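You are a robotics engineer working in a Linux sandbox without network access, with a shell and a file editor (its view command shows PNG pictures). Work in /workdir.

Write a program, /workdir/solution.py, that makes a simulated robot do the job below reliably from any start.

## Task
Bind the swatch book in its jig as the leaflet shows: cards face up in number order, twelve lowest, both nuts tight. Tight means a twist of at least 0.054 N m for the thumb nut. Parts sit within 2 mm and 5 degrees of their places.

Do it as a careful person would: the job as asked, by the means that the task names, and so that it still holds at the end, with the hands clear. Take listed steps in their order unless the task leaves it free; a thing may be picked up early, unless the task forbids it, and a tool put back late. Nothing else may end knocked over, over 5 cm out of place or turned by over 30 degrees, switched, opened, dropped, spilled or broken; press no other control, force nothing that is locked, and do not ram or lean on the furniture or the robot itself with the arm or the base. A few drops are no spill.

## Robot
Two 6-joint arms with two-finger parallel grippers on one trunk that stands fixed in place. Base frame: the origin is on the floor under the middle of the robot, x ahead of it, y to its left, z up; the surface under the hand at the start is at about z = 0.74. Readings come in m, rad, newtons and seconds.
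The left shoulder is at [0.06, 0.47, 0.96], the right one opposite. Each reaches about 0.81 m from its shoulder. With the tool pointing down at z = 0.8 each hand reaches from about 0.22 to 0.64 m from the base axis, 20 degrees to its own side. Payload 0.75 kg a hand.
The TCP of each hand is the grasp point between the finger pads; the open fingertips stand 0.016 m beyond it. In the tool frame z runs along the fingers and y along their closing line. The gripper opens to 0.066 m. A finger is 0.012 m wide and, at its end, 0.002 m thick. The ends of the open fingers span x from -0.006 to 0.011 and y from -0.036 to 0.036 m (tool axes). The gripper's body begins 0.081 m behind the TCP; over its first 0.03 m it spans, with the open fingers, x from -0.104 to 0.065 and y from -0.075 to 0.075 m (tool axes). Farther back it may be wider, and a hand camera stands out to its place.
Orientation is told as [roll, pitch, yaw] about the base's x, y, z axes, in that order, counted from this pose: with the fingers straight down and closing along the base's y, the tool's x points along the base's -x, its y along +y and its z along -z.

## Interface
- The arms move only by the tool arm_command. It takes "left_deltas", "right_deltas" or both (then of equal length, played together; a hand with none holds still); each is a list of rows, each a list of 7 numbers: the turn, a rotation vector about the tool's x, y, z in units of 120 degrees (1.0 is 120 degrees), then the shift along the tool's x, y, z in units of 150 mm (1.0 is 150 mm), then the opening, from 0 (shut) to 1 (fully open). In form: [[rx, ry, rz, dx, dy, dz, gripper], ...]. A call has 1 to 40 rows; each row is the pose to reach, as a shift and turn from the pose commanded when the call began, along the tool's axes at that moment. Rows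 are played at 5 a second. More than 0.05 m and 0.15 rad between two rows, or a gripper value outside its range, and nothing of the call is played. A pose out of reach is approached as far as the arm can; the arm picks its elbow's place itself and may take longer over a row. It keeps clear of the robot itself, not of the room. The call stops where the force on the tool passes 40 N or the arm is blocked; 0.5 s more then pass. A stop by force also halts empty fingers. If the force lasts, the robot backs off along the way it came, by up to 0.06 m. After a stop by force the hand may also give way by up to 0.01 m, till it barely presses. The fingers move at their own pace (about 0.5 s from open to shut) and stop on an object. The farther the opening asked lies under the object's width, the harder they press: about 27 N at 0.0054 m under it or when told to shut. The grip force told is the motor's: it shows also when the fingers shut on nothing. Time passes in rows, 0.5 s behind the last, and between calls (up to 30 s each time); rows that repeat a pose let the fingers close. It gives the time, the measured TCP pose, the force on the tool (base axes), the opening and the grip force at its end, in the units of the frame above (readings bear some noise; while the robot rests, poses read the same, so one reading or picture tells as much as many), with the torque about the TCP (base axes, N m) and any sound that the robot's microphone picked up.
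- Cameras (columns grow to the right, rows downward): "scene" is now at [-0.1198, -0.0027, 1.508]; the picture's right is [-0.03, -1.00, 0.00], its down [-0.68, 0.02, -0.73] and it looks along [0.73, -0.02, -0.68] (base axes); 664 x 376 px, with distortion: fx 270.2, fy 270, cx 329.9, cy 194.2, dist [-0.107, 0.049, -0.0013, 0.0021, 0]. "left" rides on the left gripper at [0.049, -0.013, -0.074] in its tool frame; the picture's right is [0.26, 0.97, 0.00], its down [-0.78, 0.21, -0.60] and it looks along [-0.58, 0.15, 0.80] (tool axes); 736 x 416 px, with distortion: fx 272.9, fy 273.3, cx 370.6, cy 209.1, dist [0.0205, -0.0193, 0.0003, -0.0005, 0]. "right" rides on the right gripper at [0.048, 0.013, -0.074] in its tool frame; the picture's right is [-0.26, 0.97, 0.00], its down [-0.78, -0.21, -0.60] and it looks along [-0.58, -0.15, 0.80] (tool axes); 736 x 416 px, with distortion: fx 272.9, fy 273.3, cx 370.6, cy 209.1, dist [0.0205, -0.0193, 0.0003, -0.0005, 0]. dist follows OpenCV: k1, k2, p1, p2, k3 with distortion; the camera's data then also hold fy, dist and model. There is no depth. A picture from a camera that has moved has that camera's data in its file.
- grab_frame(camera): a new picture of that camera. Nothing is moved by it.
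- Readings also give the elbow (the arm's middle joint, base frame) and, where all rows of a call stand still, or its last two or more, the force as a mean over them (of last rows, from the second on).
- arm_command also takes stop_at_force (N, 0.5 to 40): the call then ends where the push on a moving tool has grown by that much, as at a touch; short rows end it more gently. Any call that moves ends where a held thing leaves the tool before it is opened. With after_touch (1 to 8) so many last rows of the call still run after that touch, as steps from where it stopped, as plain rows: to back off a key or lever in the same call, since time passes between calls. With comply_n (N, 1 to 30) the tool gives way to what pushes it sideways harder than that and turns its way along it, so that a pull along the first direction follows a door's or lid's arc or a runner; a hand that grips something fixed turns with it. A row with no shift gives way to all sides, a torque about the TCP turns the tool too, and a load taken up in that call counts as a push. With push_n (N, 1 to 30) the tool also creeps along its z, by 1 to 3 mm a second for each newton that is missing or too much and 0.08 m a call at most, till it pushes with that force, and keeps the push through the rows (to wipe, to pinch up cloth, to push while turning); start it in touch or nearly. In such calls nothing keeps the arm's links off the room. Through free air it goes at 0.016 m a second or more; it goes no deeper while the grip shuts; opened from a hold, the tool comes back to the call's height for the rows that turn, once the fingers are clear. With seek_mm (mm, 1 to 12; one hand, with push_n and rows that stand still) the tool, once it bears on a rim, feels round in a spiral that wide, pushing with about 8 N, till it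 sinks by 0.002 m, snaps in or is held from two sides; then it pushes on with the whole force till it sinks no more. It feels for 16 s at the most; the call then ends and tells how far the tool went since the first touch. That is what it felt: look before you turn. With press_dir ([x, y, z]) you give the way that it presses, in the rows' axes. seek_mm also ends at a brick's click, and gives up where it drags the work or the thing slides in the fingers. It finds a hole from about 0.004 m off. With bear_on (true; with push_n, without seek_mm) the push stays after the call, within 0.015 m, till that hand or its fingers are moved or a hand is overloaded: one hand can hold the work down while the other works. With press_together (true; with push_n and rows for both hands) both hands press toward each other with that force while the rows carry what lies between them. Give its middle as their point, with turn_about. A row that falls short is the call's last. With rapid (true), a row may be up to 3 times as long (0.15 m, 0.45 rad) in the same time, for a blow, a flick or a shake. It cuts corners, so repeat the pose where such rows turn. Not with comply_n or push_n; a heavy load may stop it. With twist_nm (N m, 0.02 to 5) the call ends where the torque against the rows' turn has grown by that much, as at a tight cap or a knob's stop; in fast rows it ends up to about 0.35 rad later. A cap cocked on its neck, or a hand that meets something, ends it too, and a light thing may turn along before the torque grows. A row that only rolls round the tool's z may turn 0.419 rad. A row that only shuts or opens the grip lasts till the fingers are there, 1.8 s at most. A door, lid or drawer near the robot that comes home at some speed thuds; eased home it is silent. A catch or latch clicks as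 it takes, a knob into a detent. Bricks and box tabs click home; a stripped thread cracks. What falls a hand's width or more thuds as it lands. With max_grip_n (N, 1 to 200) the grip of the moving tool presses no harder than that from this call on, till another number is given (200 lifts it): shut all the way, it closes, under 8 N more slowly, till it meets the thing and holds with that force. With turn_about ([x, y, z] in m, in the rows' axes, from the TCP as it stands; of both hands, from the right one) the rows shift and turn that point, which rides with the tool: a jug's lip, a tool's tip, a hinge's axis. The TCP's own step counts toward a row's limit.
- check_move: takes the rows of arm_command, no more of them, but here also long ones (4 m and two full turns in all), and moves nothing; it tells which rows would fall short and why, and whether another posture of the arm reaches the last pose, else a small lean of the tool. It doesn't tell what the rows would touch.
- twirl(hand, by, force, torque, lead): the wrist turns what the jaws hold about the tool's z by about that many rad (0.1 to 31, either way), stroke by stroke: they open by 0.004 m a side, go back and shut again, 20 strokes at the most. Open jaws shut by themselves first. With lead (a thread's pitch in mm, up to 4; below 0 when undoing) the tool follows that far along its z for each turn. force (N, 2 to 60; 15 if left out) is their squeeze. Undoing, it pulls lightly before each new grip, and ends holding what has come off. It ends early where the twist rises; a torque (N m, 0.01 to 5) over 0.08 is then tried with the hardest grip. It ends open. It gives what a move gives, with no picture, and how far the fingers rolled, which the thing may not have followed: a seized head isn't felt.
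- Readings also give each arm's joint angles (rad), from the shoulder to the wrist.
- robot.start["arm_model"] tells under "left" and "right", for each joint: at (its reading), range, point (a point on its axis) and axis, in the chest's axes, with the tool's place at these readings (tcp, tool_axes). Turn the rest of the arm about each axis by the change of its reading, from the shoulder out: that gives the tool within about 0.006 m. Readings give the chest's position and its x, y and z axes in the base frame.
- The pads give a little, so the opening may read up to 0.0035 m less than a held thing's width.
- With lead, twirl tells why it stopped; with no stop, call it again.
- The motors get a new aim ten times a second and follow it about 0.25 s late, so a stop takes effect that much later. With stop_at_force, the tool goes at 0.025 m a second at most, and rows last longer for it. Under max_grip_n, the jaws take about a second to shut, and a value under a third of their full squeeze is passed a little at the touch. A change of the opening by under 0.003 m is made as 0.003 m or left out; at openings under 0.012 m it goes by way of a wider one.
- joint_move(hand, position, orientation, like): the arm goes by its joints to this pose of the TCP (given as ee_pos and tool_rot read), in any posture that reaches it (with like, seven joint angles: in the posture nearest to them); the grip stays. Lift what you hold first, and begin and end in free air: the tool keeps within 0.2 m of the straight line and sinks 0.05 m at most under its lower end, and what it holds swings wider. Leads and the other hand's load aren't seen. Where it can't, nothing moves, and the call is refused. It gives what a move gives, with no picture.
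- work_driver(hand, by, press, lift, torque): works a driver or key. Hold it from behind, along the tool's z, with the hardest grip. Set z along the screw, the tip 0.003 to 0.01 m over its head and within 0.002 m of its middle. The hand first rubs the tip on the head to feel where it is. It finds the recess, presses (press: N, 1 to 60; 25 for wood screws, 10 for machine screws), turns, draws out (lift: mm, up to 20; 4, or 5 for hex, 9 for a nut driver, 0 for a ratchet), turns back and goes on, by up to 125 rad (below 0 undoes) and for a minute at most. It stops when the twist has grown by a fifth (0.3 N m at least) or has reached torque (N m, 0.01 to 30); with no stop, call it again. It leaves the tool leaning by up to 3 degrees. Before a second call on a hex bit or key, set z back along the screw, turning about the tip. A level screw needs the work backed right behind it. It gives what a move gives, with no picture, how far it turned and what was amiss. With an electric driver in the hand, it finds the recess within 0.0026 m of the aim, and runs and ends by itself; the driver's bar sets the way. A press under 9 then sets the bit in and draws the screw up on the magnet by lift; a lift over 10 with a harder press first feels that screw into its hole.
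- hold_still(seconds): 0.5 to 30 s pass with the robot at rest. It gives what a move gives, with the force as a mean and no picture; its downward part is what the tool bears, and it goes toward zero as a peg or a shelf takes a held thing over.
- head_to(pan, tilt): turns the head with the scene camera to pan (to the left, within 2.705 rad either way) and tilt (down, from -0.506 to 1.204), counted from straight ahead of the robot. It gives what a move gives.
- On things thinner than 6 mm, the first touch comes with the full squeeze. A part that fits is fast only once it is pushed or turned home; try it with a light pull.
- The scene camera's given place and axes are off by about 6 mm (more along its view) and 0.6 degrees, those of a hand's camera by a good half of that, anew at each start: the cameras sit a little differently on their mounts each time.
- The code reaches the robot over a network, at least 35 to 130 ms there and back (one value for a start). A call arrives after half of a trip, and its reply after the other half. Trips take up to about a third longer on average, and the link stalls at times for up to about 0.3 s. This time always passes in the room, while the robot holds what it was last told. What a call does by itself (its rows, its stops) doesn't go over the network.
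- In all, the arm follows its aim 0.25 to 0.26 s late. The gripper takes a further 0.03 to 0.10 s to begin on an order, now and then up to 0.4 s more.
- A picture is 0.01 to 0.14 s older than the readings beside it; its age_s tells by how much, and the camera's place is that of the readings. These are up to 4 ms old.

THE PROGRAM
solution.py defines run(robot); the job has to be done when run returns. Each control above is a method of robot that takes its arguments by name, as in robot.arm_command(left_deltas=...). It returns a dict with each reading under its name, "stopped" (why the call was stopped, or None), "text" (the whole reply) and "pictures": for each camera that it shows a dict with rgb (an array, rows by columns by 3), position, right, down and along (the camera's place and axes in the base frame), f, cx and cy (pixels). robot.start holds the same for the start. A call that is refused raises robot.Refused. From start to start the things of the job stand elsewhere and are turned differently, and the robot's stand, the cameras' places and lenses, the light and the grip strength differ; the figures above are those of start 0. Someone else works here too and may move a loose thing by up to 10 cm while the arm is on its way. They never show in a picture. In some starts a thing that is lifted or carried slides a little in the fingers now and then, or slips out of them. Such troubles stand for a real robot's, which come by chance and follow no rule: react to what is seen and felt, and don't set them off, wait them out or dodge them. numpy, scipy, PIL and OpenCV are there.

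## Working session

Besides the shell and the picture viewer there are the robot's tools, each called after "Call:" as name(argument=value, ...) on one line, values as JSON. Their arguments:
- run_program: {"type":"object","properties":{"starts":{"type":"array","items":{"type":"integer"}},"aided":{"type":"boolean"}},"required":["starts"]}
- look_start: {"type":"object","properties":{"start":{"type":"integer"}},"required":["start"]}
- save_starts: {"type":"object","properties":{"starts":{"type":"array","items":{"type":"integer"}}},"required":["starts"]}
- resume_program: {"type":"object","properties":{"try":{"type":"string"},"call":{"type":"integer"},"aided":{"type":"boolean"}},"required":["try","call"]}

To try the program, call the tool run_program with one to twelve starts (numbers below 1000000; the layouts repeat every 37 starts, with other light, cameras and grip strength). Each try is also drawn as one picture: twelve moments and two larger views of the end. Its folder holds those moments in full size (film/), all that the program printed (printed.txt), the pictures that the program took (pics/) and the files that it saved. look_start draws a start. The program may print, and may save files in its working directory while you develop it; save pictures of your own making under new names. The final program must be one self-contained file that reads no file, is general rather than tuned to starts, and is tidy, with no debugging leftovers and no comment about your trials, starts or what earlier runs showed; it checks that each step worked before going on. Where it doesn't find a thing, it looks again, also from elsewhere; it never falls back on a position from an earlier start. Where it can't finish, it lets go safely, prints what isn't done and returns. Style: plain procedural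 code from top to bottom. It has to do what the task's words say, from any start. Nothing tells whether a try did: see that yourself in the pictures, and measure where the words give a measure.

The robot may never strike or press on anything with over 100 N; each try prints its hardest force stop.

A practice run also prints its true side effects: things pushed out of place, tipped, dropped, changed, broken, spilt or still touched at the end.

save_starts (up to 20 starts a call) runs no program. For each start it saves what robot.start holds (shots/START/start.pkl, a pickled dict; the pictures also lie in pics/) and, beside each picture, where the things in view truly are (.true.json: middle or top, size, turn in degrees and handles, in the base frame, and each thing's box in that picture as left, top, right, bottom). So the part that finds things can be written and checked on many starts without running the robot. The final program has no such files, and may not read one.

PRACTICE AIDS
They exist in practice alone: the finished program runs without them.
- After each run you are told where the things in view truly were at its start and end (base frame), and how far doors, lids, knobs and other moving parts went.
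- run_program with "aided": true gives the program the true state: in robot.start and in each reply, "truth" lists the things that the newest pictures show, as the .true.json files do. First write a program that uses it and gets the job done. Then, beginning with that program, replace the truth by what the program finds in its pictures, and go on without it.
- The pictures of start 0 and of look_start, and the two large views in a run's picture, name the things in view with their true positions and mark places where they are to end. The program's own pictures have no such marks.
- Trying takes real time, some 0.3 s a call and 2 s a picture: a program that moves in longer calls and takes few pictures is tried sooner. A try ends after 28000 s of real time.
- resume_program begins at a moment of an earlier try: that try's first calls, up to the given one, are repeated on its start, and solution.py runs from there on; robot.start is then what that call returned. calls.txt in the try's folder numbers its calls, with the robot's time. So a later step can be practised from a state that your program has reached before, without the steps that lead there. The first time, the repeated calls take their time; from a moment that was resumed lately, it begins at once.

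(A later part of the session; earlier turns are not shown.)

```bash
cd /workdir; wc -l src/*.py; ls runs | tail -5
```

```text
   99 src/a_head.py
  282 src/b_arm.py
  210 src/c_vision.py
  188 src/d_shapes.py
  114 src/e_survey.py
  207 src/f_find.py
  154 src/g_plan.py
  172 src/h_hand.py
  277 src/i_book.py
  215 src/j_job.py
 1918 total
025_start3
026_start27
027_start27
028_start17
029_start27
```

```bash
cd /workdir; cat src/i_book.py src/j_job.py
```

```text
# ---------------------------------------------------------------- stacking the book

def stack_height(job):
    return sum(thing.shape.thick for thing in job.things if thing.placed and thing.shape in (CARD, FRONT, BAR))


def free_posts(job):
    return HOLES[sum(nut.placed for nut in job.nuts):]


def seats(job, part):
    """The poses in which a part has its place in the book; for a nut, on the tip of a free post."""
    if part is job.back:
        return [job.jig.T @ pose(UP * (JIG_BED + THICK))]
    if part in job.nuts:
        place = free_posts(job)[0] + UP * (POST_HEIGHT + NUT_HEIGHT)
    else:
        place = HOLES.mean(0) - part.shape.marks.mean(0) + UP * (stack_height(job) + part.shape.thick)
    return [job.back.T @ pose(place) @ turned for turned in part.shape.turns]


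def is_seated(job, part, tolerance=2 * MM):
    corners = corners_of(part.shape)
    misses = [apply(part.T, corners) - apply(seat, corners) for seat in seats(job, part)]
    return any(np.abs(miss[:, 2]).max() < tolerance and np.abs(miss).max() < 9 * MM for miss in misses)


def is_entered(job, part):
    """Has the part gone into the jig's pocket, or onto the posts?"""
    if part is job.back:
        return is_seated(job, part, 2.5 * MM)
    if part.shape is LYING_NUT:
        return False
    holes = apply(inv(job.back.T) @ part.T, part.shape.marks - UP * part.shape.thick)
    return norm(holes[:, None, :2] - free_posts(job)[:, :2], axis=2).min(1).max() < 3.5 * MM \
        and holes[:, 2].max() < POST_HEIGHT + (3 if part.shape is NUT else -1.2) * MM


def play_in_hole(view, hole):
    """How far a post stands from the middle of its hole in the bar, going by the dark gap at its foot."""
    out = ring_edge(np.zeros(3), 1.0, 32)[:, :3]
    out = out[out @ unit((view.T[:3, 3] - hole) * (1, 1, 0)) > -0.2]
    offsets = footprint(Record(box=rectangle(0, 0, 1.6, 1.6)), 0.2 * MM)
    offsets = offsets[norm(offsets, axis=1) < 0.85 * MM]
    post, gap = (sample(channel(view, "dark"), project(view, hole + offsets[:, None] + out * (POST_RADIUS + step)))
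                 for step in (-0.3 * MM, 0.3 * MM))
    return offsets[(gap - post).mean(1).argmax()]


def sight_posts(job, view):
    """Measure where the free posts stand, and tell if they are there."""
    for nut in job.nuts:
        if nut.placed:
            mask_out(view, apply(nut.T, corners_of(NUT)), 3)
    posts, before = free_posts(job), job.back.T
    shape = (barred_posts_shape if job.bar.placed else posts_shape)(posts, stack_height(job))
    doubt = np.r_[[4 * MM] * 2, 1 * MM, [0.2 * DEG] * 2, 1.5 * DEG]
    fits = [fit_edges([view], shape, shifted(before, x * MM, y * MM), doubt, True)
            for x, y in ((0, 0), (4, 0), (-4, 0), (0, 4), (0, -4))]
    fit = max(fits, key=lambda fit: fit.support * min(1.0, fit.seen / 0.6) - off_by(fit.T, before, posts) / 0.1)
    if fit.support < 0.65 or fit.seen < 0.55:
        return False
    move_along(book_of(job), before, fit.T)
    job.back.T = level_pose(*fit.T[:3, 3], yaw_of(fit.T))
    if job.bar.placed:
        job.back.T[:3, 3] += play_in_hole(view, apply(fit.T, posts[0] + UP * stack_height(job)))
    return True


def take_aim(job, arm, hand):
    """Look at the held part and at what it goes into, from beside and above the hand's pose at the entry."""
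    part, hand = arm.held, shifted(hand, z=22 * MM)
    target = apply(job.jig.T, (JIG_STRIPE[0], 0, 0)) if part is job.back else \
        apply(job.back.T, free_posts(job).mean(0) + UP * POST_HEIGHT)
    local = apply(inv(hand), target)
    aside = np.sign((arm.shoulder - target) @ hand[:3, 1]) * (arm.grasp.width / 2 + 30 * MM + 8 * MM * (part is job.back))
    for side in (1, 1.3, -1):
        step = hand[:3, :2] @ (local[0] - 30 * MM, local[1] + side * aside)
        travel(job, arm, shifted(hand, *step - hand[:3, 2] * step[2] / hand[2, 2]))
        view = fit_in_hand(job, arm)
        if sight(job, view, job.jig) if part is job.back else sight_posts(job, view):
            return
    raise Trouble("the jig is not where it was")


def line_up(arm, hand, points, tolerance):
    """Come down to just over a pose, with some points of the held part exactly over their places."""
    move(arm, shifted(hand, z=22 * MM), step=0.015)
    creep(arm, shifted(hand, z=13 * MM))
    creep(arm, shifted(hand, z=7 * MM))
    settle(arm, shifted(hand, z=3 * MM), tolerance, points, 10)


def insert(job, arm, which):
    """Lower the held part into the jig's pocket or onto the posts."""
    part = arm.held
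    marks, entry = part.shape.marks, JIG_WALLS - JIG_BED if part is job.back else POST_HEIGHT - stack_height(job)
    for _ in range(4):
        take_aim(job, arm, shifted(seats(job, part)[which], z=entry) @ inv(arm.in_hand))
        seat = seats(job, part)[which]
        mouth = shifted(seat, z=entry)
        hand = within_reach(arm, mouth @ inv(arm.in_hand), apply(mouth, marks.mean(0) - UP * part.shape.thick))
        line_up(arm, hand, apply(arm.in_hand, marks), 1.2 * MM if part is job.back else 0.7 * MM)
        lower(arm, shifted(hand, z=-4.5 * MM), 1.2 * MM)
        fit_in_hand(job, arm)
        if apply(arm.T @ arm.in_hand, marks)[:, 2].max() < mouth[2, 3] - 2 * MM:
            break
        creep(arm, shifted(hand, z=15 * MM), 5 * MM, free=False)
    else:
        raise Trouble(f"the {part.name} does not go into its place")
    room = apply(hand, finger_points(arm.opening))[:, 2].min() - (seat[2, 3] - part.shape.thick + 1 * MM)
    lower(arm, shifted(hand, z=-min(entry, room)), 4 * MM)
    let_go(arm, max(35 * MM, 10 * MM - arm.grasp.depth))
    part.T = seat
    if not sight(job, view_of(job, arm, part), part) or not is_entered(job, part):
        raise Trouble(f"the {part.name} does not lie in its place")


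def press_home(job, part):
    """Press a part down with the shut fingers if it has stuck on the posts."""
    touches = [grip(0 if part is job.bar else 30, 0, yaw, 0, (-1,), room=0) for yaw in (0, 180, 90, 270)]
    for _ in range(2):
        touch = None if is_seated(job, part) else plan_grasp(job, part, grasps(job, part, grips=touches), [part.T])
        if touch:
            reach_for(job, part, touch)
            arm, seat = touch.arm, min(seats(job, part), key=lambda seat: off_by(seat, part.T, HOLES))
            lower(arm, shifted(arm.T, z=(seat @ touch.hand)[2, 3] - 2.5 * MM - arm.T[2, 3]))
            let_go(arm)
            part.T = seat
            if not sight(job, view_of(job, arm, part), part):
                raise Trouble(f"the {part.name} does not lie in its place")
    if not is_seated(job, part, 4 * MM):
        raise Trouble(f"the {part.name} does not go down the posts")


# ---------------------------------------------------------------- the nuts

PITCH = 0.8 * MM
STROKE = 160 * DEG                              # of the wrist, to either side
TIGHT = 0.065                                   # N m beyond the wrist's own friction


def upright_hand(arm, point, rolled):
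    """The hand pointing straight down, with its axis meeting a point between its fingertips and its wrist rolled so far."""
    hand = hand_pose(point, facing_yaw(arm, point) - rolled)
    return pose(np.r_[point[:2], hand[2, 3]], hand[:3, :3])


def comes_along(job, arm):
    """Pull lightly on the held nut, and tell by two pictures if the book follows it."""
    before, start, in_hand = fit_in_hand(job, arm), arm.T, arm.in_hand
    for _ in range(3):
        if arm.T[2, 3] < start[2, 3] + 2.5 * MM:
            creep(arm, shifted(start, z=3.5 * MM), 1.2 * MM, free=False)
    after = fit_in_hand(job, arm)
    face = footprint(Record(box=rectangle(40, 0, 56, 60)), 1 * MM) + UP * (stack_height(job) - BAR_THICK / 2)
    was, now = (project(view, apply(job.back.T, face[None])) for view in (before, after))
    seen = unhidden(before, was) & unhidden(after, was) & unhidden(after, now)
    followed, stayed = (norm(sample(channel(after, "colour"), pixels) - sample(channel(before, "colour"), was), axis=2)[seen].sum()
                        for pixels in (was, now))
    return followed < stayed or arm.in_hand[2, 3] > in_hand[2, 3] + 2 * MM


def start_nut(job, arm):
    """Press the held nut onto its post with a short turn.  Until it holds there, try again a little to the sides."""
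    nut = arm.held

    def on_tip(offset):
        middle = apply(seats(job, nut)[0], offset - UP * NUT_HEIGHT / 2)
        over_book = wrap(facing_yaw(arm, middle) - yaw_of(job.back.T) - np.pi)
        hand = upright_hand(arm, middle, np.clip(over_book - 0.4, -STROKE, STROKE - 0.8))
        held = apply(arm.in_hand, -UP * NUT_HEIGHT / 2)
        return shifted(hand, *middle - apply(hand, held)), held

    for offset in [np.zeros(3), *ring_edge(np.zeros(3), 1.2 * MM, 5)[::-1, :3], *ring_edge(np.zeros(3), 2.2 * MM, 6)[:, :3]]:
        take_aim(job, arm, on_tip(offset)[0])
        hand, held = on_tip(offset)
        if norm(held[:2]) > 3 * MM or tilt_of(arm.in_hand) > 6 * DEG:
            raise Trouble(f"the {nut.name} sits askew in the fingers")
        line_up(arm, hand, held, 0.5 * MM)
        creep(arm, shifted(hand, z=-4 * MM), 1.2 * MM, free=False)
        move(arm, shifted(arm.T, z=-1.5 * MM))
        roll(arm, 0.8)
        pressed = arm.T
        if comes_along(job, arm):
            creep(arm, shifted(pressed, z=-1 * MM), 1.2 * MM, free=False)
            let_go(arm, 22 * MM)
            return
        creep(arm, shifted(arm.T, z=10 * MM), 5 * MM, free=False)
    raise Trouble(f"the {nut.name} does not take on its post")


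def grip_nut(job, arm, nut, level):
    """Roll the open hand back about a nut on its post, and grip that with the fingertips at a level."""
    roll_back(arm, -STROKE)
    fit = fit_thing(job, [hand_view(arm)], nut, nut.T, LEVEL, True)
    if fit.score < 0.6 or norm(fit.T[:2, 3] - nut.T[:2, 3]) > 6 * MM:
        raise Trouble(f"the {nut.name} is not on its post")
    nut.T = level_pose(*fit.T[:3, 3], 0)
    hand = upright_hand(arm, np.r_[nut.T[:2, 3], level], -STROKE)
    if off_by(hand, arm.T, TIP * UP, (1, 1, 0.5)) > 0.8 * MM:
        settle(arm, hand, 0.7 * MM, TIP * UP, 8)
        move(arm, arm.T)
    set_grip(arm, 0)
    if not is_gripping(arm, 2 * NUT_RADIUS):
        raise Trouble(f"the fingers have missed the {nut.name}")


def turn_nut(arm, nut, angle, twists):
    """Turn a gripped nut by up to an angle and add the twists felt to the list.  Tells if it has become tight."""
    first = len(twists)
    while angle > 0.05:
        idle = np.median(twists[:max(first, len(twists) - 4)])
        step = min(angle, 0.2 if max(twists[-2:]) > idle + 0.05 else 0.8)
        twists.append(roll(arm, step))
        angle, nut.T = angle - step, shifted(nut.T, z=-PITCH * step / (2 * np.pi))
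        if len(twists) >= first + 4 and np.mean(twists[-4:]) > idle + TIGHT:
            return True
    return False


def tighten(job, nut):
    """Run a nut down its post, stroke by stroke, until two grips in a row have felt it tight."""
    place = nut.T[:3, 3].copy()
    seated = job.back.T[2, 3] + stack_height(job) + NUT_HEIGHT
    arm = min(job.arms, key=lambda arm: stretch(arm, upright_hand(arm, place, 0)))
    arm.grip, nut.T = 2 * NUT_RADIUS + 12 * MM, level_pose(*place, 0)
    over = upright_hand(arm, place + UP * 15 * MM, 0)
    travel(job, arm, over)
    twists, tight = [roll(arm, 0.4) for _ in range(6)], 0
    for _ in range(20):
        grip_nut(job, arm, nut, max(nut.T[2, 3] - 7.5 * MM, seated - 6 * MM))
        to_go = (nut.T[2, 3] - seated) / PITCH * 2 * np.pi
        tight = (tight + 1) * turn_nut(arm, nut, np.clip(to_go + 6, 2.5, 2 * STROKE), twists)
        nut.T[:2, 3] = apply(arm.T, TIP * UP)[:2]
        set_grip(arm, 2 * NUT_RADIUS + 12 * MM)
        if tight == 2:
            break
    else:
        raise Trouble(f"the {nut.name} does not become tight")
    let_go(arm)
    if not close_look(job, nut, nut.T[:3, 3], 0.015) or not is_entered(job, nut) or nut.T[2, 3] > seated + 2 * MM:
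        raise Trouble(f"the {nut.name} is not down on the bar")


# ---------------------------------------------------------------- squaring the book

def pocket_offset(job):
    """The step from the front cover to the middle of the jig's pocket, in its own frame, as seen from two sides."""
    point, steps = job.front.T[:3, 3], []
    arm = nearer_arm(job, point)
    for swing in (-80 * DEG, 80 * DEG):
        travel(job, arm, view_pose(arm, point - UP * 0.03, facing_yaw(arm, point) + swing, 0.22))
        view = view_of(job, arm, job.front)
        if sight(job, view, job.front) and sight(job, view, job.jig):
            step = inv(job.front.T) @ job.jig.T
            steps.append((*(job.jig.T - job.front.T)[:2, 3] @ job.front.T[:2, :2], 0, yaw_of(step)))
    if not steps:
        raise Trouble("the book is not where it was")
    return level_pose(*np.mean(steps, 0))


def square_book(job, squeezes):
    """Squeeze the sheets flush at least so many times, and slide the book to the middle of the jig's pocket."""
    for count in range(3):
        offset = pocket_offset(job)
        if count >= squeezes and off_by(offset, np.eye(4), HOLES * (1, 0, 0) * [[1], [0]]) < 0.9 * MM:
            return
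        grasp = plan_grasp(job, job.front, grasps(job, job.front, grips=BOOK_GRIPS), [job.front.T])
        if not grasp:
            raise Trouble("there is no way to take the book")
        take_hold(job, job.front, grasp)
        settle(grasp.arm, job.front.T @ offset @ grasp.hand, 0.5 * MM, tries=5)
        move_along(book_of(job)[1:], job.front.T, job.front.T @ offset)
        let_go(grasp.arm, grasp.rise + 10 * MM)


# ---------------------------------------------------------------- bringing things within reach

def rests_on(thing, host):
    x, y, z = apply(inv(host.T) @ thing.T, footprint(thing.shape) - UP * thing.shape.thick).T
    return thing is not host and np.any(inside(x, y, host.shape.box, 1 * MM) & (np.abs(z) < 2 * MM))


def board_under(job, thing):
    return next((board for board in job.boards if thing.T[2, 3] > BOARD_TOP + 2 * MM
                 and inside(*apply(inv(board.T), thing.T[:3, 3])[:2], board.shape.box)), None)


def with_load(job, carrier):
    """The jig or a board, and the parts on it."""
    if carrier is job.jig:
        return book_of(job)
    return [carrier] + [part for part in job.parts if not part.placed and board_under(job, part) is carrier]


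def shove(arm, way):
    """Move over the table against a load, leading the hand on by what that holds it back.  Gives the way made."""
    start, goal = arm.T, shifted(arm.T, *way)
    creep(arm, goal, 6 * MM, free=False)
    creep(arm, shifted(goal, *np.clip((goal - arm.T)[:2, 3], -0.02, 0.02)), 4 * MM, free=False)
    move(arm, arm.T)
    return (arm.T - start)[:2, 3]


def drag(job, thing, way):
    """Grip the jig or a board and slide it over the table."""
    grasp = plan_grasp(job, thing, grasps(job, thing), [shifted(thing.T, *way)])
    if not grasp:
        raise Trouble(f"there is no way to take the {thing.name}")
    take_hold(job, thing, grasp)
    job.homes.setdefault(thing, thing.T)
    made = shove(grasp.arm, way)
    for other in with_load(job, thing):
        other.T = shifted(other.T, *made)
    let_go(grasp.arm)


def clear_lane(job, carrier, shift):
    """Put aside the parts that lie on the table where the jig or a board is to slide."""
    for part in [job.bar, job.back] + job.nuts:
        places = [inv(shifted(carrier.T, x=x)) @ part.T for x in (shift / 3, shift)]
        if not part.placed and not board_under(job, part) \
                and any(inside(*apply(T, footprint(part.shape)).T[:2], carrier.shape.box, 12 * MM).any() for T in places):
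            persist(job, part, put_aside, part, attempts=6)


def jig_draw(job):
    """How far the jig must come toward the robot for both hands to lay cards and for one to stand over the posts."""
    for draw in np.arange(0, 0.16, 0.005):
        back = shifted(job.jig.T, x=-draw) @ pose(UP * (JIG_BED + THICK))
        laying = [back @ hand_pose((20 * MM, 0, 0.06), 0, (0, np.sign(arm.shoulder[1]) * 25 * DEG, 0)) for arm in job.arms]
        turning = [back @ hand_pose(hole + UP * 0.07, 0) for hole in HOLES]
        if all(stretch(arm, hand) < REACH - 0.015 for arm, hand in zip(job.arms, laying)) \
                and all(min(stretch(arm, hand) for arm in job.arms) < REACH - 0.012 for hand in turning):
            break
    return draw


def draw_jig(job):
    """Clear the way and draw the jig within reach of both hands."""
    draw = jig_draw(job)
    if draw > 8 * MM:
        clear_lane(job, job.jig, -draw)
        locate(job, job.jig)
        drag(job, job.jig, (-jig_draw(job), 0))
        locate(job, job.jig)
        if jig_draw(job) > 15 * MM:
            raise Moved("the jig has not come far enough")


def best_shift(job, board, part):
    """How far a board should slide away from the robot, or toward it, for a sheet on it to be in easy reach."""
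    load = {thing: thing.T for thing in with_load(job, board)}
    costs = {}
    for shift in np.arange(-7, 5) * 0.01:
        for thing, T in load.items():
            thing.T = shifted(T, x=shift)
        grasp = plan_grasp(job, part, grasps(job, part), seats(job, part))
        costs[shift] = (grasp.total if grasp else 99) + abs(shift) / 0.02 + 2 * (shift != 0)
    for thing, T in load.items():
        thing.T = T
    shift = min(costs, key=costs.get)
    return shift + 8 * MM * np.sign(shift)


def shift_board(job, board, part, shift):
    clear_lane(job, board, shift)
    drag(job, board, (shift, 0))
    expected, others = part.T, [other for other in with_load(job, board) if other is not part]
    locate(job, part)
    move_along(others, expected, part.T)


def push_back(job, thing):
    """Return the jig or a board to the place from which it was drawn."""
    for _ in range(3):
        way = (job.homes[thing] - thing.T)[:2, 3]
        if abs(way[0]) < 20 * MM or (thing is job.jig and way[0] < 0):
            return
        if thing is job.jig:
            locate_book(job)
            push = plan_grasp(job, thing, grasps(job, thing, grips=JIG_PUSHES), [shifted(thing.T, x=way[0])])
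            if not push:
                raise Trouble("there is no way to push the jig back")
            reach_for(job, thing, push)
            made = shove(push.arm, (way[0] + 4 * MM, 0))
            for other in book_of(job):
                other.T = shifted(other.T, *made - (4 * MM, 0))
            move(push.arm, shifted(push.arm.T, x=-10 * MM), aloft(shifted(push.arm.T, x=-10 * MM)), step=10 * MM)
            locate_book(job)
        else:
            drag(job, thing, way)


# ---------------------------------------------------------------- the job

def make_job(robot):
    job = Record(arms=[make_arm(robot, side) for side in ("left", "right")], homes={},
                 cards=[make_thing(f"card {number}", CARD, number) for number in range(12, 0, -1)],
                 back=make_thing("back cover", BACK), front=make_thing("front cover", FRONT), bar=make_thing("spine bar", BAR),
                 nuts=[make_thing(f"{which} nut", NUT) for which in ("first", "second")],
                 jig=make_thing("jig", JIG), leaflet=make_thing("leaflet", LEAFLET),
                 boards=[make_thing("left board", board_shape(RAILS)), make_thing("right board", board_shape(SHORT_RAILS))])
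    job.parts = [job.back] + job.cards + [job.front, job.bar] + job.nuts
    job.things = job.parts + job.boards + [job.jig, job.leaflet]
    return job


def board_pose(cards):
    """The pose of a board, from those of its cards that lie on one grid."""
    def on_grid(anchor):
        places = [inv(anchor) @ T for T in cards]
        return np.array([T[:2, 3] for T in places if abs(yaw_of(T)) < 3 * DEG
                         and np.abs(wrap(T[:2, 3] / SLOTS * 2 * np.pi) * SLOTS / (2 * np.pi)).max() < 7 * MM])

    anchor = max(cards, key=lambda T: len(on_grid(T)))
    middle = (on_grid(anchor).min(0) + on_grid(anchor).max(0)) / 2
    return level_pose(*apply(anchor, (*middle, 0))[:2], BOARD_TOP, np.median([yaw_of(T) for T in cards]))


def find_things(job):
    """Calibrate the arms on the cards and find all the other things."""
    places = survey(job.arms)
    for card in job.cards:
        card.T = places.get(card.number)
    ys = np.sort([T[1, 3] for T in places.values()])
    gap = np.diff(ys).argmax()
    for board, side in zip(job.boards, (1, -1)):
        board.T = board_pose([T for T in places.values() if side * (T[1, 3] - ys[gap:gap + 2].mean()) > 0])
    search(job, [job.jig], (job.boards[0].T[:3, 3] + job.boards[1].T[:3, 3]) / 2)
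    job.leaflet.T = level_pose(job.jig.T[0, 3] + 0.19, job.jig.T[1, 3], TABLE, np.pi / 2)
    search(job, [thing for thing in job.things if thing.T is None], job.boards[1].T[:3, 3])


def fetch(job, part):
    """Pick a part up so that the hand can put it into the book.  Gives the grasp."""
    for other in job.parts:
        if not other.placed and rests_on(other, part):
            persist(job, other, put_aside, other, attempts=6)
    if part.shape is LYING_NUT:
        put_aside(job, part)
        raise Moved(f"the {part.name} has been stood up")
    goals, leans = seats(job, part), [0.0] if part.shape is NUT else LEANS
    grasp, board = plan_grasp(job, part, grasps(job, part, leans), goals), board_under(job, part)
    if part.shape in (CARD, FRONT) and board and (not grasp or grasp.total > 5) and (shift := best_shift(job, board, part)):
        shift_board(job, board, part, shift)
        raise Moved(f"the {part.name} has been brought within reach")
    if not grasp or (part.shape is NUT and likelihood(job, part, NUT, part.T) < 0.9):
        put_aside(job, part, goals, leans)
        raise Moved(f"the {part.name} has been laid ready")
    pick(job, part, grasp)
    return grasp


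def fit_part(job, part):
    if not is_entered(job, part):
        grasp = fetch(job, part)
        if part.shape is NUT:
            start_nut(job, grasp.arm)
        else:
            insert(job, grasp.arm, grasp.goal)
    if part.shape is NUT:
        tighten(job, part)
    elif part is not job.back:
        press_home(job, part)
    part.placed = True


def withdraw(job):
    free_hands(job)
    for arm in job.arms:
        park(arm)


def run(robot):
    job = make_job(robot)
    try:
        persist(job, None, find_things, attempts=2)
        persist(job, job.jig, draw_jig, attempts=4)
        for part in job.parts:
            persist(job, part, fit_part, part)
            if part in (job.bar, job.nuts[-1]):
                persist(job, job.jig, square_book, part is job.bar, attempts=3)
        for thing in job.homes:
            persist(job, thing, push_back, thing, attempts=3)
        persist(job, None, withdraw, attempts=3)
        print("The swatch book is bound.")
    except Trouble as trouble:
        print(f"Stopped: {trouble}.  Not done:", ", ".join(part.name for part in job.parts if not part.placed) or "tidying up")
        with contextlib.suppress(Trouble):
            persist(job, None, withdraw, attempts=3)
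```

Call:
resume_program(try="025_start27", call=743, aided=true)

```text
start 27: the program ran to its end; ended at 1676 s after 387 calls; force stops 0; side effects: none; picture: runs/030_start27/film.png
truly, at the start (base frame, m): binding jig middle [0.435, 0.06, 0.757], turned -90.0 degrees; back cover middle [0.56, -0.378, 0.77], turned 173.0 degrees; lemon yellow swatch card middle [0.474, 0.285, 0.755], turned -87.0 degrees; ochre swatch card middle [0.395, -0.127, 0.755], turned -92.0 degrees; orange swatch card middle [0.302, 0.426, 0.755], turned -87.0 degrees; scarlet swatch card middle [0.556, 0.29, 0.755], turned -87.0 degrees; rose swatch card middle [0.47, -0.28, 0.755], turned -92.0 degrees; violet swatch card middle [0.384, 0.43, 0.755], turned -87.0 degrees; ultramarine swatch card middle [0.388, -0.276, 0.755], turned -92.0 degrees; turquoise swatch card middle [0.466, 0.435, 0.755], turned -87.0 degrees; sap green swatch card middle [0.311, 0.276, 0.755], turned -87.0 degrees; burnt sienna swatch card middle [0.477, -0.13, 0.755], turned -92.0 degrees; slate grey swatch card middle [0.548, 0.439, 0.755], turned -87.0 degrees; lamp black swatch card middle [0.393, 0.28, 0.755], turned -87.0 degrees; front cover middle [0.559, -0.134, 0.755], turned -92.0 degrees; spine bar middle [0.281, 0.1, 0.742], turned -161.0 degrees
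truly, at the end (base frame, m): binding jig middle [0.411, 0.061, 0.757], turned -92.0 degrees; back cover middle [0.411, 0.061, 0.795], turned -92.0 degrees; lemon yellow swatch card middle [0.41, 0.061, 0.804], turned -92.0 degrees; ochre swatch card middle [0.41, 0.061, 0.801], turned -92.0 degrees; orange swatch card middle [0.412, 0.061, 0.798], turned -91.0 degrees; scarlet swatch card middle [0.412, 0.061, 0.795], turned -91.0 degrees; rose swatch card middle [0.41, 0.061, 0.793], turned -92.0 degrees; violet swatch card middle [0.41, 0.061, 0.79], turned -92.0 degrees; ultramarine swatch card middle [0.41, 0.061, 0.787], turned -92.0 degrees; sap green swatch card middle [0.41, 0.061, 0.781], turned -92.0 degrees; burnt sienna swatch card middle [0.41, 0.061, 0.778], turned -92.0 degrees; slate grey swatch card middle [0.41, 0.061, 0.775], turned -92.0 degrees; lamp black swatch card middle [0.411, 0.061, 0.772], turned -92.0 degrees; front cover middle [0.41, 0.061, 0.807], turned -92.0 degrees; spine bar middle [0.413, 0.115, 0.811], turned -92.0 degrees; thumb nut middle [0.394, 0.116, 0.819], turned -155.0 degrees
the first nut is not down on the bar; trying again
the first nut is not down on the bar; trying again
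there is no way to take the first nut; trying again
stopped in row 2 (left hand): the held thing left the tool; trying again
the first nut is not on its post; trying again
book.Trouble: the first nut is not on its post
```

```bash
cd /workdir; cat src/a_head.py src/b_arm.py
```

```text
"""Bind the swatch book in its jig: back cover, cards 12 to 1, front cover, spine bar, two thumb nuts.

Lengths are in metres and poses are 4 x 4 matrices in the base frame.  A flat part's frame lies in the
middle of its upper face, with x toward the spine and z up.
"""
import contextlib
import itertools
from types import SimpleNamespace

import cv2
import numpy as np
from scipy.linalg import block_diag
from scipy.optimize import least_squares, linear_sum_assignment
from scipy.spatial.transform import Rotation

MM = 0.001
DEG = np.pi / 180
UP = np.array([0.0, 0.0, 1.0])
TABLE = 0.74


class Record(SimpleNamespace):
    """Named values; two records are equal only if they are the same."""
    __eq__, __ne__, __hash__ = object.__eq__, object.__ne__, object.__hash__


class Trouble(Exception):
    """A step cannot be finished."""


class Moved(Trouble):
    """A thing was found, but not quite where the plan has it."""


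# ---------------------------------------------------------------- geometry

inv = np.linalg.inv
norm = np.linalg.norm


def turn(vector):
    return cv2.Rodrigues(np.asarray(vector, float))[0]


def turn_vector(R):
    return Rotation.from_matrix(R).as_rotvec()


def pose(place=(0, 0, 0), R=np.eye(3)):
    T = np.eye(4)
    T[:3, :3], T[:3, 3] = R, place
    return T


def level_pose(x, y, z, yaw):
    return pose((x, y, z), turn(UP * yaw))


def shifted(T, x=0.0, y=0.0, z=0.0):
    """T moved along the base's axes."""
    return pose(T[:3, 3] + (x, y, z), T[:3, :3])


def nudged(T, step):
    """T moved by step[:3] and turned about its own origin by step[3:], both in the base's axes."""
    return pose(T[:3, 3] + step[:3], turn(step[3:6]) @ T[:3, :3])


def difference(A, B):
    """The step that nudges B into A."""
    return np.r_[A[:3, 3] - B[:3, 3], turn_vector(A[:3, :3] @ B[:3, :3].T)]


def apply(T, points):
    return np.asarray(points, float) @ T[:3, :3].T + T[:3, 3]


def unit(v):
    return v / np.maximum(norm(v, axis=-1, keepdims=True), 1e-12)


def wrap(angle):
    return (angle + np.pi) % (2 * np.pi) - np.pi


def yaw_of(T):
    return np.arctan2(T[1, 0], T[0, 0])


def tilt_of(T):
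    return np.arccos(np.clip(abs(T[2, 2]), 0, 1))


def turn_onto(a, b):
    """The shortest turn that takes direction a to direction b, as a vector."""
    axis = np.cross(a, b)
    return unit(axis) * np.arctan2(norm(axis), a @ b)


# ---------------------------------------------------------------- the arms

JOINTS = [0, 1, 3, 4, 5, 6]                     # the third of the seven readings is no joint
FINGERS_DOWN = np.diag([1.0, -1.0, -1.0])       # tool axes at yaw 0
WRIST = 0.2                                     # from the wrist's centre to the TCP
REACH = 0.592                                   # from the shoulder to the wrist's centre, elbow still bent
FULL_OPENING = 0.066
TIP = np.array([3.5, 0.0, 15.5]) * MM           # middle between the fingertips, tool frame
FREE_AIR = TABLE + 0.1                          # over the posts and nuts of the book in its jig


def read_pose(reply, side):
    R = Rotation.from_euler("xyz", reply[side + "_tool_rot"]).as_matrix() @ np.diag([-1.0, 1.0, -1.0])
    return pose(reply[side + "_ee_pos"], R)


def camera_pose(picture):
    axes = np.stack([picture["right"], picture["down"], picture["along"]], 1)
    return pose(picture["position"], Rotation.from_matrix(axes).as_matrix())


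def make_arm(robot, side):
    start = robot.start
    model, chest = start["arm_model"][side], np.array(start["chest position"])
    arm = Record(robot=robot, side=side, home=np.array(model["at"])[JOINTS],
                 limits=np.array(model["range"])[JOINTS], points=np.array(model["point"])[JOINTS] + chest,
                 axes=unit(np.array(model["axis"])[JOINTS]),
                 tool=pose(model["tcp"] + chest, Rotation.from_matrix(np.array(model["tool_axes"]).T).as_matrix()),
                 aim=read_pose(start, side), grip=FULL_OPENING, held=None, in_hand=None, adrift=False)
    arm.shoulder = arm.points[1]
    arm.nominal_mount = inv(arm.aim) @ camera_pose(start["pictures"][side])
    set_errors(arm, np.zeros(18))
    # A joint rests at its aim minus bias, and short of that by slack; both are learnt on the way.
    arm.bias, arm.slack = np.array([[0, -0.4, 0.3, 0, -0.2, 0], [0.3, 0.7, 0.55, 0.2, 0.25, 0.3]]) * DEG
    take_reading(arm, start)
    return arm


def set_errors(arm, errors):
    """Take on 18 corrections: of the arm's footing, of its joints' zeros and of its camera's mount."""
    arm.footing = nudged(pose(arm.shoulder), errors[:6]) @ pose(-arm.shoulder)
    arm.errors, arm.zeros = errors, errors[6:12]
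    arm.mount = nudged(arm.nominal_mount, errors[12:])


def forward(arm, q):
    """The tool's pose at joint angles q, and the Jacobian there."""
    T, axes, points = np.eye(4), np.empty((6, 3)), np.empty((6, 3))
    for k in range(6):
        axes[k], points[k] = T[:3, :3] @ arm.axes[k], T[:3, :3] @ arm.points[k] + T[:3, 3]
        R = turn(arm.axes[k] * (q[k] - arm.home[k]))
        T = T @ pose(arm.points[k] - R @ arm.points[k], R)
    T = T @ arm.tool
    return T, np.vstack([np.cross(axes, T[:3, 3] - points).T, axes.T])


def inverse(arm, T, q, zeros=0.0):
    """The joint angles near q that give pose T, or come closest to it."""
    for _ in range(25):
        now, J = forward(arm, q + zeros)
        miss = difference(T, now)
        if np.abs(miss).max() < 1e-5:
            break
        step = np.linalg.solve(J.T @ J + 1e-6 * np.eye(6), J.T @ miss)
        q = np.clip(q + step / max(1.0, np.abs(step).max() / 0.4), *arm.limits.T + [[0.012], [-0.012]])
    return q


def true_pose(arm, q):
    return arm.footing @ forward(arm, q + arm.zeros)[0]


def joints_for(arm, T, q):
    return inverse(arm, inv(arm.footing) @ T, q, arm.zeros)


def take_reading(arm, reply):
    arm.q = inverse(arm, read_pose(reply, arm.side), np.array(reply[arm.side + "_joint angles"])[JOINTS])
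    arm.T = true_pose(arm, arm.q)
    arm.opening = reply[arm.side + "_opening"]
    arm.reply = reply


def wrist_centre(T):
    return T[:3, 3] - WRIST * T[:3, 2]


def stretch(arm, T):
    return norm(wrist_centre(T) - arm.shoulder)


def hand_pose(tips, yaw, lean=(0, 0, 0)):
    """The pose with the fingertips at a point, the camera on the side of yaw, then leant by a turn vector."""
    R = turn(lean) @ turn(UP * yaw) @ FINGERS_DOWN
    return pose(np.asarray(tips) - R @ TIP, R)


def roll_and_lean(arm, T):
    """A hand pose as the wrist's roll away from its middle position, and the lean."""
    lean = turn_onto(-UP, T[:3, 2])
    return wrap(yaw_of(turn(-lean) @ T[:3, :3]) - facing_yaw(arm, wrist_centre(T))), lean


def facing_yaw(arm, point):
    """The yaw at which the hand has its camera toward its shoulder."""
    return np.arctan2(*(arm.shoulder - point)[1::-1])


def too_near(T):
    """Would the gripper meet the robot's body?"""
    x, _, z = apply(T, (0, 0, -0.09))
    return x < 0.25 and z < TABLE + 0.23


def leant_into_reach(arm, T, pivot):
    """T leant about a point as far as it takes to reach it."""
    axis = np.array([0, 1.0, 0]) if too_near(T) else unit(np.cross(pivot - arm.shoulder, UP))
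    for angle in np.arange(0, 56, 2) * DEG:
        leant = pose(pivot, turn(axis * angle)) @ pose(-pivot) @ T
        if stretch(arm, leant) <= REACH - 0.02 and not too_near(leant):
            break
    return leant


def way_between(arm, A, B, step):
    """Poses on a straight way from A to B.  The hand rolls the way round that its wrist allows."""
    (roll_a, lean_a), (roll_b, lean_b) = roll_and_lean(arm, A), roll_and_lean(arm, B)
    yaw_a, yaw_b = (yaw_of(turn(-lean) @ T[:3, :3]) for lean, T in ((lean_a, A), (lean_b, B)))
    swing = roll_b - roll_a + wrap(yaw_b - yaw_a - roll_b + roll_a)
    tips_a, tips_b = apply(A, TIP), apply(B, TIP)
    count = int(max(norm(tips_b - tips_a) / step, np.hypot(swing, norm(lean_b - lean_a)) / 0.09)) + 1
    return [hand_pose(tips_a + t * (tips_b - tips_a), yaw_a + t * swing, lean_a + t * (lean_b - lean_a))
            for t in np.arange(1, count + 1) / count]


def lose_aim(arm):
    """Estimate the commanded pose after the robot has changed it."""
    arm.aim, arm.adrift = forward(arm, arm.q + arm.bias)[0], True


def renew_aim(arm):
    """In free air, command the aim outright, so that it is known exactly again."""
    angles = Rotation.from_matrix(arm.aim[:3, :3] @ np.diag([-1.0, 1.0, -1.0])).as_euler("xyz")
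    with contextlib.suppress(arm.robot.Refused):
        take_reading(arm, arm.robot.joint_move(hand=arm.side, position=arm.aim[:3, 3].tolist(), orientation=angles.tolist(),
                                               like=np.insert(arm.q, 2, 0.0).tolist()))
        arm.adrift = False


def command(arm, aims, **options):
    """Command the aims, one to a row, and tell if all of them were in reach."""
    for first in range(0, len(aims), 40):
        part = aims[first:first + 40]
        steps = [inv(arm.aim) @ aim for aim in part]
        rows = [[*map(float, np.r_[turn_vector(S[:3, :3]) / (120 * DEG), S[:3, 3] / 0.15]), arm.grip / FULL_OPENING]
                for S in steps]
        try:
            reply = arm.robot.arm_command(**{arm.side + "_deltas": rows}, **options)
        except arm.robot.Refused as refusal:
            raise Trouble(f"the {arm.side} arm refuses a move: {refusal}") from None
        take_reading(arm, reply)
        arm.aim = part[-1]
        if reply["stopped"] or "out of reach" in reply["text"]:
            lose_aim(arm)
            if reply["stopped"]:
                raise Trouble(reply["stopped"].split(";")[0])
            return False
    return True


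def play(arm, way):
    """Command a way of joint angles, with rows put between those that are too far apart."""
    aims = [arm.aim]
    for q in way:
        last, step = aims[-1], difference(forward(arm, q)[0], aims[-1])
        count = int(max(norm(step[:3]) / 0.045, norm(step[3:]) / 0.14)) + 1
        aims += [nudged(last, step * k / count) for k in range(1, count + 1)]
    return command(arm, aims[1:])


def joint_way(arm, goals, step):
    """Joint angles along straight ways through the goals."""
    way, T = [arm.q], arm.T
    for goal in goals:
        for waypoint in way_between(arm, T, goal, step):
            way.append(joints_for(arm, waypoint, way[-1]))
        T = goal
    return way[1:]


def move(arm, *goals, step=0.03):
    """Go briskly through the goals, as far as they are in reach.  The hand ends some millimetres off."""
    play(arm, [q + arm.bias for q in joint_way(arm, goals, step)])


def creep(arm, goal, step=2.5 * MM, free=True):
    """Go slowly to a goal, leading each joint by what friction holds it back.  Moves in free air teach that lead."""
    way = joint_way(arm, [goal], step)
    sense = np.tanh((way[-1] - arm.q) / (0.07 * DEG))
    if not play(arm, [q + arm.bias + arm.slack * sense for q in way]):
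        raise Trouble(f"the {arm.side} arm falls short")
    if free:
        lag = np.clip(way[-1] - arm.q, -0.6 * DEG, 0.6 * DEG)
        arm.bias = np.clip(arm.bias + 0.28 * lag, -1.5 * DEG, 1.5 * DEG)
        arm.slack = np.clip(arm.slack + 0.22 * lag * sense, 0.1 * DEG, 1.3 * DEG)


def off_by(goal, T, points=TIP, weights=1.0):
    """How far points of something at T are from where the goal has them."""
    return norm((apply(goal, points) - apply(T, points)) * weights, axis=-1).max()


def settle(arm, goal, tolerance=1.5 * MM, points=TIP, tries=6):
    """Creep until the readings have the hand at the goal; the height counts for less."""
    for _ in range(tries):
        creep(arm, goal)
        if off_by(goal, arm.T, points, (1, 1, 0.4)) < tolerance:
            return


def lower(arm, goal, step=2.5 * MM):
    """Creep down to a goal at which the hand may touch something, and press a little if it falls short."""
    creep(arm, goal, step, free=False)
    short = arm.T[2, 3] - goal[2, 3]
    if short > 0.7 * MM:
        creep(arm, shifted(goal, z=-min(short, 2.5 * MM)), free=False)


def set_grip(arm, opening, force=200):
    arm.grip = float(np.clip(opening, 0, FULL_OPENING))
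    command(arm, [arm.aim], max_grip_n=force)


def wrist_roll(arm):
    """How far the last joint has rolled the hand about its own z."""
    return arm.q[5] * np.sign(arm.axes[5] @ arm.tool[:3, 2])


def roll(arm, angle):
    """Roll the hand about its own z, and give the twist that the wrist then holds."""
    count = int(abs(angle) / 0.41) + 1
    command(arm, [arm.aim @ pose(R=turn(UP * angle * k / count)) for k in range(1, count + 1)])
    return -np.dot(arm.reply[arm.side + "_ft_torque"], arm.T[:3, 2])


def roll_back(arm, angle):
    """Roll the empty hand to an angle.  That shakes the other joints to where they truly rest, which teaches their bias."""
    q = arm.q
    move(arm, arm.T)
    roll(arm, angle - wrist_roll(arm))
    arm.bias[:5] = np.clip(arm.bias - 0.8 * (arm.q - q), -1.5 * DEG, 1.5 * DEG)[:5]


def aloft(T):
    """T raised until the fingertips pass over everything."""
    return shifted(T, z=max(0.0, FREE_AIR - apply(T, TIP)[2]))


def park(arm):
    """Draw the hand up and out of the way of the other arm."""
    rest = hand_pose((0.3, arm.shoulder[1], 0.95), np.pi)
    if norm(rest[:3, 3] - arm.T[:3, 3]) > 0.03:
        move(arm, aloft(arm.T), rest, step=0.04)


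def travel(job, arm, goal):
    """Bring a hand to a pose, with the other arm parked.  An empty hand goes high; a load goes no higher than it must."""
    for other in job.arms:
        if other is not arm:
            park(other)
    if arm.adrift and not arm.held:
        move(arm, aloft(arm.T))
        renew_aim(arm)
    if arm.held:
        way = [arm.T] + way_between(arm, arm.T, goal, 0.03)
        levels = np.array([T[2, 3] + headroom(job, arm, T, 25 * MM) + 20 * MM for T in way])
        move(arm, *[shifted(T, z=max(0.0, levels[max(k - 1, 0):k + 2].max() - T[2, 3])) for k, T in enumerate(way)], goal,
             step=0.04)
    else:
        move(arm, aloft(arm.T), aloft(goal), goal)
```

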